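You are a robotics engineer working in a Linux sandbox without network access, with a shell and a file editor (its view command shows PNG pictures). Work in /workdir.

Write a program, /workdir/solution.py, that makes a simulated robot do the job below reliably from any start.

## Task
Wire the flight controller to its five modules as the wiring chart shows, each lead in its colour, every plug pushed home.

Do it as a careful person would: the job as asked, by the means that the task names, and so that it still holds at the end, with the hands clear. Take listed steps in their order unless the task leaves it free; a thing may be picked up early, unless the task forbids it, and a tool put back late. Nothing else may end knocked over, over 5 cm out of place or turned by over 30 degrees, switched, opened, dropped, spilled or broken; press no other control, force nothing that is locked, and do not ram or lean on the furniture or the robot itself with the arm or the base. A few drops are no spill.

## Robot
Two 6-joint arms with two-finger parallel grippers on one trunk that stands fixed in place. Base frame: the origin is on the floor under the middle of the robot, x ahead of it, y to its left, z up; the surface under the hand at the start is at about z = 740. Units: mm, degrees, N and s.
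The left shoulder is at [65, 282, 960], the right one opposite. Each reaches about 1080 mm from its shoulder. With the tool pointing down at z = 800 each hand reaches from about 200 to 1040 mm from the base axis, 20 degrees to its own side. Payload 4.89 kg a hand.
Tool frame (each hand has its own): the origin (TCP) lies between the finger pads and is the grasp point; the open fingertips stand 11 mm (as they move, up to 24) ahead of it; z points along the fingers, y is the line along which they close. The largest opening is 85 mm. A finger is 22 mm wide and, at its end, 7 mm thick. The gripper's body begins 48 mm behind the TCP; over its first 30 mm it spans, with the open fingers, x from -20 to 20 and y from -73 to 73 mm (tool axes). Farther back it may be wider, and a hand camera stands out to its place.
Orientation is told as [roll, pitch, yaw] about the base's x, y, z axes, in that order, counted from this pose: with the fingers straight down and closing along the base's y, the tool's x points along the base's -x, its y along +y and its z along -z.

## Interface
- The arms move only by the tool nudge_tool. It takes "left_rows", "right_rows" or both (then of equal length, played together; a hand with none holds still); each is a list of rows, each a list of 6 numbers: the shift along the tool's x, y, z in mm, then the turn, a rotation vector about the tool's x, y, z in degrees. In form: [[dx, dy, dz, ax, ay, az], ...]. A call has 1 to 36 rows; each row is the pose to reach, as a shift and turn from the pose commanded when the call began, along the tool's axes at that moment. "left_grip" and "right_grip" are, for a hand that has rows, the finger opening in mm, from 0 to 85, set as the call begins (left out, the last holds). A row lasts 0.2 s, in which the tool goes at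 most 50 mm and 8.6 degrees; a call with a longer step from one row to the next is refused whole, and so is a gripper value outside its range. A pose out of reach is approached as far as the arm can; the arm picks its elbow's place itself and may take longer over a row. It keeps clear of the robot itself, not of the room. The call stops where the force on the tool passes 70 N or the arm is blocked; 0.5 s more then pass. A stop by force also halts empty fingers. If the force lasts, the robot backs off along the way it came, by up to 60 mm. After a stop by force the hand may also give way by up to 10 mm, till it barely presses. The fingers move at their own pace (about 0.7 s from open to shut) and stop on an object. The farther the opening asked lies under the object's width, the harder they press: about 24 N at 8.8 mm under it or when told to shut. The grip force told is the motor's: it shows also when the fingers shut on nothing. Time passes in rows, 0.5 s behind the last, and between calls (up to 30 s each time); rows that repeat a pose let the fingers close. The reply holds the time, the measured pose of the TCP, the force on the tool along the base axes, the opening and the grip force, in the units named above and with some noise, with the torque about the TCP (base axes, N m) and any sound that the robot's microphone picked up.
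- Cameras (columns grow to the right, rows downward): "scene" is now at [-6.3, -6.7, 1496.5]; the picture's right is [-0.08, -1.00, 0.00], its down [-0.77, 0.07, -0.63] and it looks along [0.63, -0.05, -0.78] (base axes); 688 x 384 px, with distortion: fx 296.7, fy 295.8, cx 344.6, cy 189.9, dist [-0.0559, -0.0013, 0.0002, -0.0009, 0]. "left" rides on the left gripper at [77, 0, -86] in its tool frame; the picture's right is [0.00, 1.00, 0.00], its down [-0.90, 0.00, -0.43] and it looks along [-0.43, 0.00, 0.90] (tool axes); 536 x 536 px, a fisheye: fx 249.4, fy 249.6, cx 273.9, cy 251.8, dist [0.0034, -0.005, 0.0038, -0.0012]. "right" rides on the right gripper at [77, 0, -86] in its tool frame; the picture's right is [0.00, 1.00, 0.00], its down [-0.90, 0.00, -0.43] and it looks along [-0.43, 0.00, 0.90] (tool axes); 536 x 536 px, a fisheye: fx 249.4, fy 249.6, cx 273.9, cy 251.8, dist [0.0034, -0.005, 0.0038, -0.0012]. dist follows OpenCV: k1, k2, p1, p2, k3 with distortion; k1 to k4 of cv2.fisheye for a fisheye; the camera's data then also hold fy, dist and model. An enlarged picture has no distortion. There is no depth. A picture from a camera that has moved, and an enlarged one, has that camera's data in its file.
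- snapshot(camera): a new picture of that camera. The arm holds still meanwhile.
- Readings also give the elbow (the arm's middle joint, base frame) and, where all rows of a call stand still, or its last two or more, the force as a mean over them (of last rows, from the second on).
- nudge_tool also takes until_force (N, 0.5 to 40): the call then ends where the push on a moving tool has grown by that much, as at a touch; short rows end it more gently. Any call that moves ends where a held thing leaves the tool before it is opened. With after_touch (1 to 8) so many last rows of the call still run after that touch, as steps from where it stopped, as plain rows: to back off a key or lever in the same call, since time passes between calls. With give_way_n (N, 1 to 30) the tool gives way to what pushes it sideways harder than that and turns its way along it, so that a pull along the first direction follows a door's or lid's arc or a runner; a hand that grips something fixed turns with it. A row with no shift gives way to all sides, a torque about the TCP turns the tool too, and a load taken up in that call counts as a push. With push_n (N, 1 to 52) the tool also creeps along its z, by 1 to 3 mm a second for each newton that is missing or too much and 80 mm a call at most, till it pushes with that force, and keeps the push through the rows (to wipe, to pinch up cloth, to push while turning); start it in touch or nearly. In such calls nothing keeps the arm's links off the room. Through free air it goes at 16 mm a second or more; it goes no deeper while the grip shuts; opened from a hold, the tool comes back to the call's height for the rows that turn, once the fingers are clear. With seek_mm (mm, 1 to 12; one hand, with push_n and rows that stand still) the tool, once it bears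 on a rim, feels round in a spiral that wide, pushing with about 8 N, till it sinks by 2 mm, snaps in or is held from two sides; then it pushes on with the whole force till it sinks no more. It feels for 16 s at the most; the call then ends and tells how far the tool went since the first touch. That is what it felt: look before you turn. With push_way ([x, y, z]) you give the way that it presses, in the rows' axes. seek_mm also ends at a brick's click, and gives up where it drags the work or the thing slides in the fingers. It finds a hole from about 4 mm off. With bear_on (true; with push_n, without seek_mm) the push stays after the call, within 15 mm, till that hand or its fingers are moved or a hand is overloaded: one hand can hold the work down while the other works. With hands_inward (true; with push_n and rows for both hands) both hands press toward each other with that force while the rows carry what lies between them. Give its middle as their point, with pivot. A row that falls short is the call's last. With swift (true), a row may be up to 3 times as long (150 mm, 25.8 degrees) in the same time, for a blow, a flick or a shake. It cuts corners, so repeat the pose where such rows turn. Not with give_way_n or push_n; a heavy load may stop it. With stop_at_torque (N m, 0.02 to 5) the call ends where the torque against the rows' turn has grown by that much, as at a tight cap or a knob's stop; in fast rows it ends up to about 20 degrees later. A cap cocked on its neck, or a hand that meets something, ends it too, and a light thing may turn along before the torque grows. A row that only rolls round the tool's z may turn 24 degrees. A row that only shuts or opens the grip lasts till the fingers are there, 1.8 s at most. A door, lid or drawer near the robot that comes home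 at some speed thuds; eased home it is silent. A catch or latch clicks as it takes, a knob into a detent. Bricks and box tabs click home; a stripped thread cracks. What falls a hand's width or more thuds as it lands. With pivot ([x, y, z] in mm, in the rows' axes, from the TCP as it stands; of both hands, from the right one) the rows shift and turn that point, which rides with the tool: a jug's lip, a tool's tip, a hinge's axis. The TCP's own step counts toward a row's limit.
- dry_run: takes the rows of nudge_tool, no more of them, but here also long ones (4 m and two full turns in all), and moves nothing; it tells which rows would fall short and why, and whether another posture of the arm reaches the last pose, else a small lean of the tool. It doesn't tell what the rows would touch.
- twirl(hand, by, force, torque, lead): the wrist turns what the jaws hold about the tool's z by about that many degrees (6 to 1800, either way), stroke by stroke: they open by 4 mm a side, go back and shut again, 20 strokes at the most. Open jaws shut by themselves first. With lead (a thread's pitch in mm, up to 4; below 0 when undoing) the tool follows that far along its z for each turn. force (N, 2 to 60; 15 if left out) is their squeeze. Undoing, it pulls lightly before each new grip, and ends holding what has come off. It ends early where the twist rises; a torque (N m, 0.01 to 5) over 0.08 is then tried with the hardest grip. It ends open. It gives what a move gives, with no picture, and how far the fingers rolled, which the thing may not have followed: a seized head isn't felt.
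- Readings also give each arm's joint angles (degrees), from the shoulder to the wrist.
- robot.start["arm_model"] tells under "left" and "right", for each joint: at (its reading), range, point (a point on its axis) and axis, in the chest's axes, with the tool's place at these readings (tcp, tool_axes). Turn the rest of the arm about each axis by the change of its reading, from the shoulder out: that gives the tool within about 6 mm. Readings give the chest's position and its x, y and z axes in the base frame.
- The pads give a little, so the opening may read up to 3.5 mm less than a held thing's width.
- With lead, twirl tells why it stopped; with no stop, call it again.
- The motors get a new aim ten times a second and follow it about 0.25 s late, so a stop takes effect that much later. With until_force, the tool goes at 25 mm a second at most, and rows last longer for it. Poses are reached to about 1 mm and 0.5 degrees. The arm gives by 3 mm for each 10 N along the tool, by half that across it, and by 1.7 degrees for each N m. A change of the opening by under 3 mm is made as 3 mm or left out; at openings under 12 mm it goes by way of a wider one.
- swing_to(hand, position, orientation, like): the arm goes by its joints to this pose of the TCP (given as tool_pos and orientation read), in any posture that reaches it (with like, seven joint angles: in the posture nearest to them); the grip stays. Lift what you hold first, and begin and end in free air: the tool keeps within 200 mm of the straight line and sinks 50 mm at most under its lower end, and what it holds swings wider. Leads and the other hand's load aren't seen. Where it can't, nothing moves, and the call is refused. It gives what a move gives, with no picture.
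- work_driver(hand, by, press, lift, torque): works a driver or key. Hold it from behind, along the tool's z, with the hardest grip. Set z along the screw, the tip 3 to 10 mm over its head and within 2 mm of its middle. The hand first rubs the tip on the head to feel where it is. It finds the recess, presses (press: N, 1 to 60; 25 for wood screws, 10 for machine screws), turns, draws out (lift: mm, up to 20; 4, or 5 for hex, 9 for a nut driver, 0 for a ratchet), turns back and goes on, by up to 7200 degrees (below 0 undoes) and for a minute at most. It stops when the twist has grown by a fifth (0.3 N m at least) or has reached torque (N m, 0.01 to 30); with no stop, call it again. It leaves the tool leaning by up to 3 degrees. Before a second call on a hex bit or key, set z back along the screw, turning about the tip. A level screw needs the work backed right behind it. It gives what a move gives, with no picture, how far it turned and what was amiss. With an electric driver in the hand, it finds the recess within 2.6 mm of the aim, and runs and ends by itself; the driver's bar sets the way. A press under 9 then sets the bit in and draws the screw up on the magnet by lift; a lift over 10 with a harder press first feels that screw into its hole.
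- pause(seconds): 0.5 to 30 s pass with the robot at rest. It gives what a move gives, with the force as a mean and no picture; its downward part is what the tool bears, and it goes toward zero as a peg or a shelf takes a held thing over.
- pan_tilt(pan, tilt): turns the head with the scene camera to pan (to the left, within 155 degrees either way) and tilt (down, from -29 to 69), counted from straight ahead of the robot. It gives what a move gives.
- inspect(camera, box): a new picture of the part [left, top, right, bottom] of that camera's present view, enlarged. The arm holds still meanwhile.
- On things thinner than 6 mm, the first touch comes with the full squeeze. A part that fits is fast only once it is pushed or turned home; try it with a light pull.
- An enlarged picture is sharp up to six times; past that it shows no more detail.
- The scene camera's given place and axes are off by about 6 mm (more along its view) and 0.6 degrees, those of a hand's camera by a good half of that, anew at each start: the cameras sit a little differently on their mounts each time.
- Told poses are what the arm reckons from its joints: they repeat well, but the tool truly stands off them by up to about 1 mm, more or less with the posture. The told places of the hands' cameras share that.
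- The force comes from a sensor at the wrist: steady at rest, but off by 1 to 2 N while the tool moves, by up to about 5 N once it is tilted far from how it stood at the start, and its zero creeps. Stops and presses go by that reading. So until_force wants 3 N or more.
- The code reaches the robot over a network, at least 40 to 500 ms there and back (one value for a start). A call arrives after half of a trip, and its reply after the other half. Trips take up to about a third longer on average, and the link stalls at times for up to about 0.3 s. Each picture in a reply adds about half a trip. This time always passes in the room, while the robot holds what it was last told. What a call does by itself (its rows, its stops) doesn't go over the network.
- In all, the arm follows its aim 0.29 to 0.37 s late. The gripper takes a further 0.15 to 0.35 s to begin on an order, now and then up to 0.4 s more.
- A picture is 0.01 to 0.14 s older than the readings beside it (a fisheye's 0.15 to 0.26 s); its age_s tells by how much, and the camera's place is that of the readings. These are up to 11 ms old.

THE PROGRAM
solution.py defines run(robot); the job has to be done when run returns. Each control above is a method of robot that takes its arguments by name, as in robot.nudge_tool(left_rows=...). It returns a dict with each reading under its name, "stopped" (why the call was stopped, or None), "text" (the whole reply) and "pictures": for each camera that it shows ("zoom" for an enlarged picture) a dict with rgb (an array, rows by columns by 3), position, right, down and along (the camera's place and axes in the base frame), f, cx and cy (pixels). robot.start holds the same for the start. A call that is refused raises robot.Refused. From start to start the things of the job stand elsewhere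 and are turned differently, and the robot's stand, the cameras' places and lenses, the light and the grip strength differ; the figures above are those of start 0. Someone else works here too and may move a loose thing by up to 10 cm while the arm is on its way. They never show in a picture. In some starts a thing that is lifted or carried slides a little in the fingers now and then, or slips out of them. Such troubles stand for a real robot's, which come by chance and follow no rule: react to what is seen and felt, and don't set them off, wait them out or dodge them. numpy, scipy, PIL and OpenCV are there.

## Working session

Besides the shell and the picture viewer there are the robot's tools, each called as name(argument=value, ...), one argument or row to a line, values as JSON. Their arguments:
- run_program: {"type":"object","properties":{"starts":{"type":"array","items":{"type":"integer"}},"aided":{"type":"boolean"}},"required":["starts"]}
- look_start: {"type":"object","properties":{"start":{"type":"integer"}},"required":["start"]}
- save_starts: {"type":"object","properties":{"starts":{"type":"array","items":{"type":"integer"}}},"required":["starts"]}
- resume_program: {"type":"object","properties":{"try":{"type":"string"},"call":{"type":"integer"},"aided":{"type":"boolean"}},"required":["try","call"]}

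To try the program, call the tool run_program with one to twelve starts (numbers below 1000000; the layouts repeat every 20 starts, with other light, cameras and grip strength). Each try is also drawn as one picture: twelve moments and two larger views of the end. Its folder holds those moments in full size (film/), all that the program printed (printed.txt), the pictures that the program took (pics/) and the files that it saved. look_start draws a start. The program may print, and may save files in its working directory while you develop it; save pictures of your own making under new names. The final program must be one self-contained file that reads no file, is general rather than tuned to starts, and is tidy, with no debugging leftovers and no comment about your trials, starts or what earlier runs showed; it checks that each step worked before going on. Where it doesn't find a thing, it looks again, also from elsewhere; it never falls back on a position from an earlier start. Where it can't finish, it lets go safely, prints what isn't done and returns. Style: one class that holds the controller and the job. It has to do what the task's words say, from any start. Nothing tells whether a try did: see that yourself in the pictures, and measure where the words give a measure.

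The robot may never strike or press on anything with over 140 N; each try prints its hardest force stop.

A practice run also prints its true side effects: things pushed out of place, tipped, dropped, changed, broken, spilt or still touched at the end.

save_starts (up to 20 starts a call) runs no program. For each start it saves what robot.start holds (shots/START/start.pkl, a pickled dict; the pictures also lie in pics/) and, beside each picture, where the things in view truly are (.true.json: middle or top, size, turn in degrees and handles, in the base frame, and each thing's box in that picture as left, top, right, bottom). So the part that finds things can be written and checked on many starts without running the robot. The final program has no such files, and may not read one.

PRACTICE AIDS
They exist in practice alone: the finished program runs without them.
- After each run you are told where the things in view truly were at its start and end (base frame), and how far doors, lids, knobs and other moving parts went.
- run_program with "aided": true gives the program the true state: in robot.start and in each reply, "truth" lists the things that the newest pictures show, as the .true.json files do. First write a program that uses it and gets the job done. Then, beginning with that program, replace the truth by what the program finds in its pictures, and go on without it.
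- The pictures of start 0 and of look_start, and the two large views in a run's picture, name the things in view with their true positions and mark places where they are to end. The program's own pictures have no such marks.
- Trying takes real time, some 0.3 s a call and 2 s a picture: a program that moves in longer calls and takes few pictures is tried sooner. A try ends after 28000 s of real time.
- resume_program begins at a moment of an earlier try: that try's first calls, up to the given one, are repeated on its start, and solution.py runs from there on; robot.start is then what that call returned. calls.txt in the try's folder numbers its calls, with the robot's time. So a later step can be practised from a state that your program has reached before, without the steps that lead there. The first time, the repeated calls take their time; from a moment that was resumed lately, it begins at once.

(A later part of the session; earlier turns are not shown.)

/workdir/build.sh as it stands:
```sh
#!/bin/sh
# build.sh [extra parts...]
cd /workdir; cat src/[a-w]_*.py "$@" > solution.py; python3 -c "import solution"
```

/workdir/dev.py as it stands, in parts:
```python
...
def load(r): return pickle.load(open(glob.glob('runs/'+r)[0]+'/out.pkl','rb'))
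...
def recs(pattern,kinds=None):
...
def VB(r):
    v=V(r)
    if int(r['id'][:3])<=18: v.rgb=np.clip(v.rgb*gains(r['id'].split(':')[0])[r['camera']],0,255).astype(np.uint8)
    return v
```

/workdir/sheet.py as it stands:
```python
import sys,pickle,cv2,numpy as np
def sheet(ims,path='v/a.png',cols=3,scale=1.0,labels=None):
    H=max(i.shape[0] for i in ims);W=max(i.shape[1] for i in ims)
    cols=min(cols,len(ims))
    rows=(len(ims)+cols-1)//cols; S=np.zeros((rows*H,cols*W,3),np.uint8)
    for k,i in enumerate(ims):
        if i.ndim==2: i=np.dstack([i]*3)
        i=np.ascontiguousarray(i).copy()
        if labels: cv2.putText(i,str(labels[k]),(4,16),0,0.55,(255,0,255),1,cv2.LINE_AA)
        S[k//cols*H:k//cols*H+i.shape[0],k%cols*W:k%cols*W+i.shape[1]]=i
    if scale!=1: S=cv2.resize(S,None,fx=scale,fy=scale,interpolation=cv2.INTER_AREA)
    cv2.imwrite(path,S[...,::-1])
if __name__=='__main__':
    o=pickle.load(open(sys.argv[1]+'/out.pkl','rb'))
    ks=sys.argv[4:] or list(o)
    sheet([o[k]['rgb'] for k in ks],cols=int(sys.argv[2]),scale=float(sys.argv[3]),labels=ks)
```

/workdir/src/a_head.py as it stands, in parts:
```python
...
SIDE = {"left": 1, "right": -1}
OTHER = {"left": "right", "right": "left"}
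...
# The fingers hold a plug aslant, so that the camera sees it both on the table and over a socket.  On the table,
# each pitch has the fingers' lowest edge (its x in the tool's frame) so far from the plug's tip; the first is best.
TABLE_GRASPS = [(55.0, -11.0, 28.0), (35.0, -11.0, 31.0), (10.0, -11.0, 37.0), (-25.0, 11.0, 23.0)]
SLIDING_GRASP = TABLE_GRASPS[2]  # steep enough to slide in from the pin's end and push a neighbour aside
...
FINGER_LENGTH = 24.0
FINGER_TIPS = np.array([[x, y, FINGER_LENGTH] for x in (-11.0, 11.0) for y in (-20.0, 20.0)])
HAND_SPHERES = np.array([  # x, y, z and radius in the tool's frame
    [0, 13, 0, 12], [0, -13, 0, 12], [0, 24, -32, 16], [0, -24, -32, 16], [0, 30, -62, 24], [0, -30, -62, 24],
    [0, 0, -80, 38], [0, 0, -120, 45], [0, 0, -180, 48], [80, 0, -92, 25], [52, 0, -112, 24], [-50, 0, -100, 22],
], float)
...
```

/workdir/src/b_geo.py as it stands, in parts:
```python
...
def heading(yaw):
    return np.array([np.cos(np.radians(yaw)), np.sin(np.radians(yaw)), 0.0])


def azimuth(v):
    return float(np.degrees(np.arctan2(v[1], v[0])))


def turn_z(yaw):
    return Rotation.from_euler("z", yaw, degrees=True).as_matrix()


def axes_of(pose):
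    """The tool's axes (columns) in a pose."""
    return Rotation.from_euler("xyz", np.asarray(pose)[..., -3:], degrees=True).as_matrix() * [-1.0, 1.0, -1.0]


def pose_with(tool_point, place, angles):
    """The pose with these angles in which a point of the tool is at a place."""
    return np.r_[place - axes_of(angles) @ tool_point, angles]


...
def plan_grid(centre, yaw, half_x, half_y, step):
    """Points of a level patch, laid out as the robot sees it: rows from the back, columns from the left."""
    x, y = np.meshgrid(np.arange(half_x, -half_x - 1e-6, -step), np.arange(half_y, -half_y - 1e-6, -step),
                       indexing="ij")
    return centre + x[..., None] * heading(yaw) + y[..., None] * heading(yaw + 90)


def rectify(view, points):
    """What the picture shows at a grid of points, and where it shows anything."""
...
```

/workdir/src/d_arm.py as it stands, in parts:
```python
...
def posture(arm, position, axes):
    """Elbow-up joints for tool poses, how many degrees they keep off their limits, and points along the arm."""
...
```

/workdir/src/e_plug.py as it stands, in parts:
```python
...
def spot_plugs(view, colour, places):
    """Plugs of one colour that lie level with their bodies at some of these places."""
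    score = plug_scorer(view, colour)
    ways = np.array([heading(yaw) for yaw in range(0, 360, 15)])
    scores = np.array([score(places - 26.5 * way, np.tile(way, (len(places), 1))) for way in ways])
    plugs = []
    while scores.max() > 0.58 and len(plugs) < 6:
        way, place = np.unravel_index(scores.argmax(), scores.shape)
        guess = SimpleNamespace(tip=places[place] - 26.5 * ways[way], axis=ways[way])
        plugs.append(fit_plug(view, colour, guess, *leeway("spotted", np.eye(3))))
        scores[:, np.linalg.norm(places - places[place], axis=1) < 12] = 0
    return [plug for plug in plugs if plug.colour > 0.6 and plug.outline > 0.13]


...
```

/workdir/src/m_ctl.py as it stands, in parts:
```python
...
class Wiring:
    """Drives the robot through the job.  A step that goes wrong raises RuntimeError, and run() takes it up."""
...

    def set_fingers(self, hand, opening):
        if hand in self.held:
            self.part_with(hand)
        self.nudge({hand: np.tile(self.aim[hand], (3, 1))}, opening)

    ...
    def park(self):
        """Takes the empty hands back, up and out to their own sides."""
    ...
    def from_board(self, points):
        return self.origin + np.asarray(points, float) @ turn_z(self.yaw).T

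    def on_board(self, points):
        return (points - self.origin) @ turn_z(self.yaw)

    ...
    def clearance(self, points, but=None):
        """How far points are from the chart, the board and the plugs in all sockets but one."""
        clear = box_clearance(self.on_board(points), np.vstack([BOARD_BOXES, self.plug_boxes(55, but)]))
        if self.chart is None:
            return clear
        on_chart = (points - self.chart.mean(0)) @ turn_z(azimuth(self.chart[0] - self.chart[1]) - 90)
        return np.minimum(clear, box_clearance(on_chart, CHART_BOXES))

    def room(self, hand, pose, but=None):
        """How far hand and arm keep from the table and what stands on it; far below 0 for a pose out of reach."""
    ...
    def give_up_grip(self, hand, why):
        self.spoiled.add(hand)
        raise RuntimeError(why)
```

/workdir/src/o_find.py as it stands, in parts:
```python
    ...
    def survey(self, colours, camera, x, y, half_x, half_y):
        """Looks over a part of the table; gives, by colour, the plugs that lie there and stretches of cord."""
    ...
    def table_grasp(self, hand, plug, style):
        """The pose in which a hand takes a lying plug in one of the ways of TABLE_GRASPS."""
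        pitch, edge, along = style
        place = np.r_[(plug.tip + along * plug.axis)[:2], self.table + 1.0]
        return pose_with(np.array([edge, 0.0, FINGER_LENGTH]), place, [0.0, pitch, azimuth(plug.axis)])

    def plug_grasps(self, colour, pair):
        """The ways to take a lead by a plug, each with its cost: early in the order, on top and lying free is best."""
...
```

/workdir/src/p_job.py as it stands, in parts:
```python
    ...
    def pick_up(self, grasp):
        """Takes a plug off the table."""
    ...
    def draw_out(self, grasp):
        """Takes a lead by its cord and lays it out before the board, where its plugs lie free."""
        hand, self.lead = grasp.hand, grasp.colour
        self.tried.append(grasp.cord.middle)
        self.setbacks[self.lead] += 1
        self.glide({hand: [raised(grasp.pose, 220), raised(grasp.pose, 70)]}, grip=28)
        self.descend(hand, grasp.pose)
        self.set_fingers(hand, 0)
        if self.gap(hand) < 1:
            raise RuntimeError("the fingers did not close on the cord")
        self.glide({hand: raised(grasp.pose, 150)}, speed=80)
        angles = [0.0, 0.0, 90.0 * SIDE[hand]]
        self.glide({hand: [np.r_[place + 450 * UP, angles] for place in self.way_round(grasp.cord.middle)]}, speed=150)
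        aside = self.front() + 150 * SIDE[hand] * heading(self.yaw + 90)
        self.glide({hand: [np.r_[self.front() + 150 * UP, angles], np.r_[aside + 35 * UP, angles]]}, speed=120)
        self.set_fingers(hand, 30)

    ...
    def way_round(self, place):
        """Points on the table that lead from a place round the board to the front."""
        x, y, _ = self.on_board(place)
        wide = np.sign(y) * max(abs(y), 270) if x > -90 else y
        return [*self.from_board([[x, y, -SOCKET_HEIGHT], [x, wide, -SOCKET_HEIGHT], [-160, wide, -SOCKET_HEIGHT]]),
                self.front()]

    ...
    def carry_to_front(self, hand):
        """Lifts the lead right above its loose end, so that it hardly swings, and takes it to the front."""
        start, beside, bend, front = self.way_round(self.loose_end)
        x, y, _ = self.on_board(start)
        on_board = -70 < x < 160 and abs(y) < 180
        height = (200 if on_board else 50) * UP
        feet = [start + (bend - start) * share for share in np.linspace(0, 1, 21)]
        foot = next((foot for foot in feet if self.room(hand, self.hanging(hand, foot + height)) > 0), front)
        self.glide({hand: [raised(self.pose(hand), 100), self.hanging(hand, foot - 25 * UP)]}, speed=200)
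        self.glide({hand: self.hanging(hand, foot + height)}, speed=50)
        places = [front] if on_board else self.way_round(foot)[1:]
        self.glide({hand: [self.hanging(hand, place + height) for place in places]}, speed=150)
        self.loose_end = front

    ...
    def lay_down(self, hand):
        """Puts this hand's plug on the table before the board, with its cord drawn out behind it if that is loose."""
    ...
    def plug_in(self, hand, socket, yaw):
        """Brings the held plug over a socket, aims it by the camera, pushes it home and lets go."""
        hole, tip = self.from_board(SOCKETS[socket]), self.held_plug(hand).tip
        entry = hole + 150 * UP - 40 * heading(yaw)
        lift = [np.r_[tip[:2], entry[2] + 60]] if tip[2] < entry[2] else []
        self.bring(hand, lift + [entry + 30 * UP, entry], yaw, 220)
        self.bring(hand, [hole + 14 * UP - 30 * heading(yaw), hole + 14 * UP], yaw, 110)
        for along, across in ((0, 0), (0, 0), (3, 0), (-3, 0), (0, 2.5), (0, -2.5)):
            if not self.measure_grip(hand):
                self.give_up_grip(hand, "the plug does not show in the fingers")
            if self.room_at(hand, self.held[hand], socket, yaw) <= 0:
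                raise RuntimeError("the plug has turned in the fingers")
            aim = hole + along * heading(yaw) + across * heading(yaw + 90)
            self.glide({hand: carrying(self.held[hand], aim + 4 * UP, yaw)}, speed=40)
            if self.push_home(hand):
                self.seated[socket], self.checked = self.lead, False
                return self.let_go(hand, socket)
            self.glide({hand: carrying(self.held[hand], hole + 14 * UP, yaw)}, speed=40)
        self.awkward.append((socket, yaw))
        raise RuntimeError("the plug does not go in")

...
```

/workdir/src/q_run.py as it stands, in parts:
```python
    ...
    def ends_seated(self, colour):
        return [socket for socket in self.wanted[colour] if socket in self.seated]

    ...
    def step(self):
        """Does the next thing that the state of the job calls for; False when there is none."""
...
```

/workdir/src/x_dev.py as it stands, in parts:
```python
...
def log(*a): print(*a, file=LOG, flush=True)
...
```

```bash
cd /workdir && cat >> dev.py <<'E'
def states(run):
    out=[]; f=open(glob.glob('runs/'+run)[0]+'/states.pkl','rb')
    while True:
        try: out.append(pickle.load(f))
        except EOFError: return out
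def mock(run,i=0):
    w=Wiring.__new__(Wiring); w.__dict__.update(states(run)[i][1]); return w
E
cat > t32.py <<'E'
exec(open('dev.py').read())
for d in sorted(glob.glob('runs/018_*')):
    run=d[5:]; w=mock(run); w.park=lambda:None; w.show=lambda *a:True
    for r in recs(run,['survey'])[:2]:
        w.look=lambda *a:VB(r)
        P,C=w.survey(['white','blue'],r['camera'],*r['args'])
        print(r['id'],[(c[0],w.on_board(p.tip)[:2].round().tolist(),'c'*p.covered,'%.2f %.2f'%(p.colour,p.outline),'%.2f'%p.clutter_ahead) for c in P for p in P[c]],{c[0]:len(C[c]) for c in C})
E
time python3 t32.py
```

```text
018_100:0 [('w', [192.0, 239.0], '', '1.00 0.23', '0.00'), ('w', [235.0, 249.0], '', '0.99 0.21', '0.00')] {'w': 39, 'b': 0}
018_100:1 [('b', [158.0, -199.0], '', '1.00 0.25', '0.29'), ('b', [201.0, -188.0], '', '1.00 0.22', '0.00')] {'w': 0, 'b': 51}
018_101:0 [('w', [244.0, 198.0], '', '0.99 0.21', '0.00'), ('w', [289.0, 196.0], '', '0.97 0.21', '0.00')] {'w': 45, 'b': 0}
018_101:1 [('b', [117.0, -243.0], 'c', '0.99 0.18', '0.00'), ('b', [154.0, -268.0], 'c', '0.99 0.15', '0.00')] {'w': 0, 'b': 41}
018_102:0 [('w', [202.0, 204.0], '', '0.98 0.23', '0.00'), ('w', [159.0, 215.0], '', '0.98 0.23', '0.01')] {'w': 44, 'b': 0}
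018_102:1 [('b', [213.0, -207.0], '', '0.99 0.21', '0.03'), ('b', [170.0, -201.0], '', '0.99 0.20', '0.34')] {'w': 0, 'b': 50}
018_103:0 [('w', [243.0, 164.0], '', '1.00 0.21', '0.00'), ('w', [288.0, 171.0], '', '1.00 0.21', '0.00')] {'w': 43, 'b': 0}
018_103:1 [('b', [52.0, -193.0], 'c', '0.99 0.19', '0.17'), ('b', [96.0, -211.0], 'c', '0.98 0.17', '0.23')] {'w': 0, 'b': 49}
018_108:0 [('w', [225.0, 210.0], 'c', '1.00 0.22', '0.00'), ('w', [187.0, 185.0], 'c', '0.99 0.22', '0.25')] {'w': 26, 'b': 0}
018_108:1 [('w', [364.0, -307.0], '', '0.62 0.25', '0.00'), ('b', [115.0, -231.0], '', '0.99 0.20', '0.00'), ('b', [73.0, -217.0], '', '0.98 0.19', '0.10')] {'w': 3, 'b': 54}
018_109:0 [('w', [212.0, 230.0], '', '0.98 0.22', '0.00'), ('w', [255.0, 229.0], '', '0.99 0.21', '0.00')] {'w': 38, 'b': 0}
018_109:1 [('b', [175.0, -252.0], '', '0.97 0.16', '0.00'), ('b', [139.0, -228.0], '', '0.98 0.16', '0.00')] {'w': 0, 'b': 47}
018_110:0 [('w', [185.0, 249.0], 'c', '1.00 0.24', '0.00'), ('w', [231.0, 251.0], 'c', '0.99 0.23', '0.00')] {'w': 41, 'b': 0}
018_110:1 [('w', [257.0, -148.0], '', '0.74 0.20', '0.50'), ('b', [82.0, -237.0], '', '1.00 0.25', '0.00'), ('b', [126.0, -234.0], '', '1.00 0.24', '0.00')] {'w': 0, 'b': 48}
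018_111:0 [('w', [227.0, 119.0], 'c', '0.96 0.26', '0.00'), ('w', [328.0, 114.0], 'c', '0.62 0.14', '0.45')] {'w': 40, 'b': 0}
018_111:1 [('w', [335.0, -138.0], '', '0.62 0.13', '0.00'), ('b', [143.0, -194.0], '', '0.99 0.27', '0.16'), ('b', [187.0, -200.0], '', '0.98 0.24', '0.00')] {'w': 0, 'b': 57}
018_112:0 [('w', [185.0, 248.0], '', '0.99 0.20', '0.00'), ('w', [228.0, 256.0], '', '0.99 0.19', '0.00')] {'w': 40, 'b': 0}
018_112:1 [('b', [76.0, -270.0], '', '1.00 0.23', '0.00'), ('b', [118.0, -274.0], '', '1.00 0.20', '0.00')] {'w': 0, 'b': 56}
018_113:0 [('w', [242.0, 175.0], 'c', '1.00 0.26', '0.00'), ('w', [199.0, 157.0], 'c', '0.88 0.27', '0.09')] {'w': 32, 'b': 0}
018_113:1 [('w', [369.0, -299.0], '', '0.66 0.16', '0.06'), ('b', [156.0, -265.0], '', '1.00 0.21', '0.00'), ('b', [114.0, -258.0], '', '0.99 0.21', '0.00')] {'w': 0, 'b': 54}
018_114:0 [('w', [216.0, 231.0], 'c', '1.00 0.23', '0.00'), ('w', [179.0, 208.0], 'c', '1.00 0.21', '0.00')] {'w': 27, 'b': 0}
018_114:1 [('b', [137.0, -205.0], '', '1.00 0.21', '0.47'), ('b', [94.0, -205.0], '', '1.00 0.21', '0.43')] {'w': 0, 'b': 48}
018_115:0 [('w', [167.0, 232.0], '', '1.00 0.25', '0.00'), ('w', [210.0, 229.0], '', '1.00 0.25', '0.00')] {'w': 39, 'b': 0}
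018_115:1 [('b', [8.0, -235.0], '', '1.00 0.27', '0.00'), ('b', [51.0, -227.0], '', '0.99 0.26', '0.00')] {'w': 0, 'b': 47}
real	0m45.795s
user	0m44.989s
sys	0m1.094s
```

```bash
cd /workdir && cat > t33.py <<'E'
exec(open('dev.py').read())
A=[(round(float(p.colour),2),r['id'],c) for r in recs('01[678]_*',['survey']) for c,P in r['plugs'].items() for p in P if c!='white']
print(len(A),sorted(A)[:22])
ims=[]
for run,k in (('018_start111',0),('018_start110',1),('018_start108',1)):
    r=recs(run,['survey'])[k]; v=VB(r); w=mock(run)
    g=plan_grid(r['origin']+turn_z(r['yaw'])@np.array([250,190*(1-2*k),-28.]),r['yaw'],150,170,0.7)
    ims.append(rectify(v,g)[0].astype(np.uint8)); print(w.on_board(w.chart))
sheet(ims,cols=3)
E
python3 t33.py
```

```text
796 [(0.77, '017_94:80', 'yellow'), (0.79, '018_110:42', 'yellow'), (0.79, '018_110:56', 'yellow'), (0.8, '018_108:78', 'yellow'), (0.81, '017_94:68', 'yellow'), (0.81, '017_94:72', 'yellow'), (0.81, '017_94:74', 'yellow'), (0.81, '017_94:82', 'yellow'), (0.81, '018_108:62', 'yellow'), (0.81, '018_108:70', 'yellow'), (0.82, '017_94:42', 'yellow'), (0.82, '017_94:56', 'yellow'), (0.82, '018_108:1', 'blue'), (0.83, '017_94:42', 'yellow'), (0.83, '017_94:60', 'yellow'), (0.83, '017_94:68', 'yellow'), (0.83, '017_94:80', 'yellow'), (0.83, '017_94:88', 'yellow'), (0.83, '017_94:90', 'yellow'), (0.83, '018_108:15', 'blue'), (0.84, '017_94:56', 'yellow'), (0.84, '017_94:64', 'yellow')]
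[[ 307.27  196.23  -35.11]
 [ 320.57 -225.71  -35.11]]
[[ 327.38  232.02  -35.04]
 [ 257.2  -184.59  -35.04]]
[[ 224.05  113.    -34.6 ]
 [ 193.76 -308.97  -34.6 ]]
```

View /workdir/v/a.png

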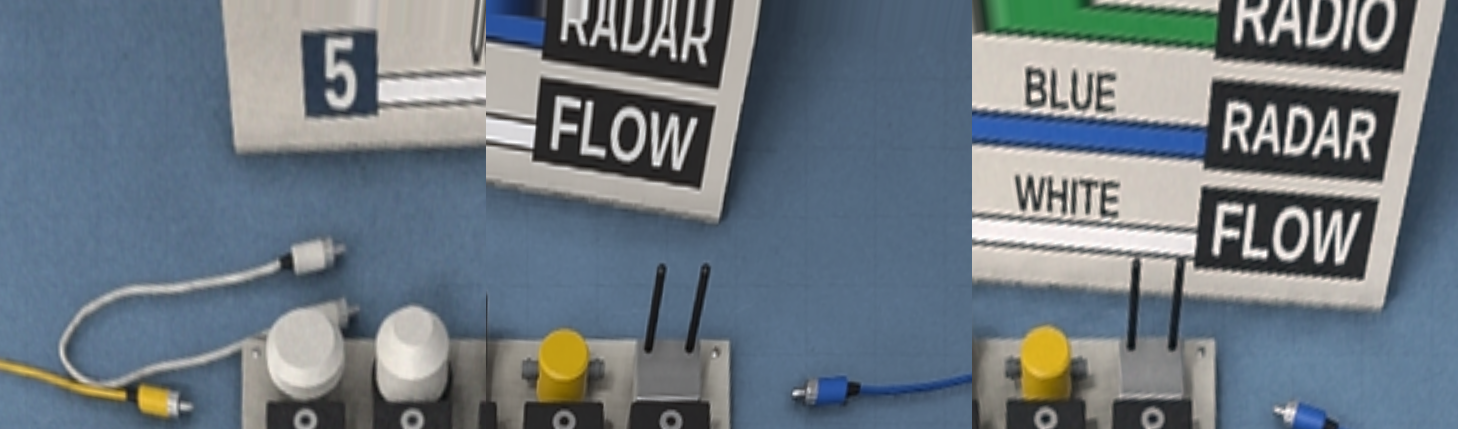

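```bash
cd /workdir && sed -i 's/if plug.colour > 0.6 and plug.outline > 0.13\]/if plug.colour > 0.76 and plug.outline > 0.13]/' src/e_plug.py && cat > t34.py <<'E'
exec(open('dev.py').read())
import inspect as I, collections
class Mock(Wiring):
    def pose(s,h): return s.aim[h].copy()
    def gap(s,h): return 13 if h in s.held or s.shut else 30
    def force(s,h): return np.zeros(3)
    def heard(s,x): return x=='snap'
    def nudge(s,paths,grip=None,guard=None):
        s.shut=grip==0
        who=[f.function for f in I.stack()[1:5] if f.function not in('glide','creep','set_fingers','bring')][0]
        for h,P in paths.items():
            sp=min(posture(s.arms[h],p[:3],axes_of(p)).spare for p in P)
            rm=min(s.room(h,p) for p in P)
            if sp<0 or (-90<rm<-12 and who not in('plug_in','push_home','let_go')): s.bad.append((who,h,round(sp),round(rm)))
            s.aim[h]=P[-1]
        pts={h:np.vstack([s.aim[h][:3]+HAND_SPHERES[:,:3]@axes_of(s.aim[h]).T]) for h in SIDE}
        s.reading={'stopped':None}
    def locate(s,c,g,k,colour=None): return g
rng=np.random.default_rng(int(sys.argv[1])); C=collections.Counter(); n=0
for d in sorted(glob.glob('runs/018_*')):
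    for k in range(int(sys.argv[2])):
        w=mock(d[5:]); w.__class__=Mock; w.bad=[]; w.shut=False; col=rng.choice(list(w.wanted)); 
        while True:
            p=w.from_board([rng.uniform(-230,300),rng.uniform(-450,450),-28.5]); ax=heading(rng.uniform(-180,180))
            if w.clearance(np.array([p,p+46*ax])).min()>8 and p[0]>330: break
        P=SimpleNamespace(tip=p,axis=ax,clutter=0.3*(rng.random()<0.15),clutter_ahead=0,covered=False)
        G=list(w.plug_grasps(col,[P]))
        if not G: C['no grasp']+=1; continue
        g=min(G,key=lambda g:g.cost); n+=1; C['style%d'%TABLE_GRASPS.index(g.style)]+=1
        try:
            w.pick_up(g)
            if k%3==0: w.lay_down(g.hand); w.park()
            else:
                for _ in range(8):
                    if len(w.seated)==2: break
                    try: w.step()
                    except RuntimeError as e: C[str(e)+str(g.style[0])]+=1
                w.park()
        except RuntimeError as e: w.bad.append(str(e))
        if w.bad: print(d[-3:],w.on_board(p)[:2].round(),round(azimuth(ax)),g.hand,g.style[0],w.bad); C['bad']+=1
print(n,C)
E
time python3 t34.py 0 12
```

```text
101 [  5. 388.] -165 right 55.0 [('carry_to_front', 'right', -12, -100), ('carry_to_front', 'right', -12, -100), ('carry_to_front', 'right', -12, -100)]
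108 [ 246. -373.] 71 right -25.0 [('carry_to_front', 'right', -12, -100), ('take_free_end', 'right', -12, -100), ('still_lead', 'right', -12, -100), ('still_lead', 'right', -12, -100), ('still_lead', 'right', -12, -100), ('lay_down', 'right', -12, -100)]
114 [ 263. -270.] 22 right -25.0 [('carry_to_front', 'right', -12, -100), ('take_free_end', 'right', -12, -100), ('still_lead', 'right', -12, -100), ('still_lead', 'right', -12, -100), ('still_lead', 'right', -12, -100), ('lay_down', 'right', -12, -100)]
114 [ 185. -205.] 24 right -25.0 [('carry_to_front', 'right', -12, -100), ('take_free_end', 'right', -12, -100), ('still_lead', 'right', -12, -100), ('still_lead', 'right', -12, -100), ('still_lead', 'right', -12, -100), ('lay_down', 'right', -12, -100)]
114 [-124. -419.] 175 left 55.0 [('carry_to_front', 'left', -12, -100), ('carry_to_front', 'left', -12, -100)]
134 Counter({'style0': 85, 'style2': 26, 'style1': 17, 'a plug sits too askew in the fingers10.0': 17, 'no grasp': 10, 'style3': 6, 'bad': 5, 'a plug sits too askew in the fingers-25.0': 5})
real	1m1.905s
user	1m1.810s
sys	0m0.166s
```

```bash
cd /workdir && python3 - <<'E'
def sub(path, old, new):
    s = open(path).read()
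    assert s.count(old) == 1, (path, old[:60], s.count(old))
    open(path, 'w').write(s.replace(old, new))
sub('src/a_head.py', '''# each pitch has the fingers' lowest edge (its x in the tool's frame) so far from the plug's tip; the first is best.
TABLE_GRASPS = [(55.0, -11.0, 28.0), (35.0, -11.0, 31.0), (10.0, -11.0, 37.0), (-25.0, 11.0, 23.0)]''',
'''# each pitch has the fingers' lowest edge so far from the plug's tip; the first is best.
TABLE_GRASPS = [(55.0, 28.0), (35.0, 31.0), (10.0, 37.0)]''')
sub('src/o_find.py', '''        pitch, edge, along = style
''', '''        pitch, along = style
''')
sub('src/o_find.py', '''pose_with(np.array([edge, 0.0, FINGER_LENGTH]), place''', '''pose_with(LOWEST_EDGE, place''')
sub('src/a_head.py', '''FINGER_TIPS = ''', '''LOWEST_EDGE = np.array([-11.0, 0.0, FINGER_LENGTH])
FINGER_TIPS = ''')
sub('src/p_job.py', '''        start, beside, bend, front = self.way_round(self.loose_end)
''', '''        start, _, bend, front = self.way_round(self.loose_end)
        self.loose_end = front
''')
sub('src/p_job.py', '''speed=150)
        self.loose_end = front
''', '''speed=150)
''')
E
cat > src/z_exp.py <<'E'

FAULTS = ['slip2', 'slide', 'lay1', 'layfixed', 'unplug', 'cord', 'slipholder', 'sliptaker']
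class Exp(Dev):
    def set_up(self):
        super().set_up()
        rng = np.random.default_rng(int(abs(self.origin[0] * 100)))
        self.fault = dict(zip(self.wanted, map(str, rng.permutation(FAULTS)))); self.barred = None
        print(self.fault); log(self.fault)
    def fire(self, kind, colour=None):
        if self.fault.get(colour or self.lead) == kind:
            del self.fault[colour or self.lead]; log('FAULT', kind); return True
    def slip(self, hand):
        self.reading = self.robot.nudge_tool(**{hand + '_rows': [[0] * 6] * 8, hand + '_grip': 30})
        self.nudge({hand: np.tile(self.aim[hand], (3, 1))}, 0)
    def plug_grasps(self, colour, pair):
        if self.barred == colour: return []
        slide = self.fault.get(colour) == 'slide'
        if slide:
            for p in pair: p.clutter = max(p.clutter, 0.16)
        G = list(super().plug_grasps(colour, pair))
        for g in G: g.cost -= 49 * slide
        return G
    def fetch_lead(self, colours):
        if self.fire('cord', colours[0]): self.barred, colours = colours[0], colours[:1]
        try: super().fetch_lead(colours)
        finally: self.barred = None
    def pick_up(self, grasp):
        self.fire('slide', grasp.colour)
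        super().pick_up(grasp)
        if self.fire('lay1'): self.spoiled = set(self.held)
    def bring(self, hand, tips, yaw, speed):
        super().bring(hand, tips, yaw, speed)
        if len(self.held) == 2:
            if self.fire('slipholder'): self.slip(OTHER[hand])
            if self.fire('sliptaker'): self.slip(hand)
    def plug_in_next(self):
        if self.ends_seated(self.lead):
            if self.fire('slip2'): self.slip(*self.held)
            if self.fire('layfixed'): self.give_up_grip(*self.held, 'injected')
            if self.fire('unplug'): self.barred = self.lead; self.slip(*self.held)
        super().plug_in_next()
CLASS = Exp
E
./build.sh src/x_dev.py src/y_dev.py src/z_exp.py && python3 t34.py 1 6
```

```text
112 [-197. -366.] 167 left 55.0 [('carry_to_front', 'left', -12, -100), ('carry_to_front', 'left', -12, -100)]
68 Counter({'style0': 51, 'style1': 9, 'style2': 8, 'a plug sits too askew in the fingers10.0': 5, 'no grasp': 4, 'bad': 1})
```

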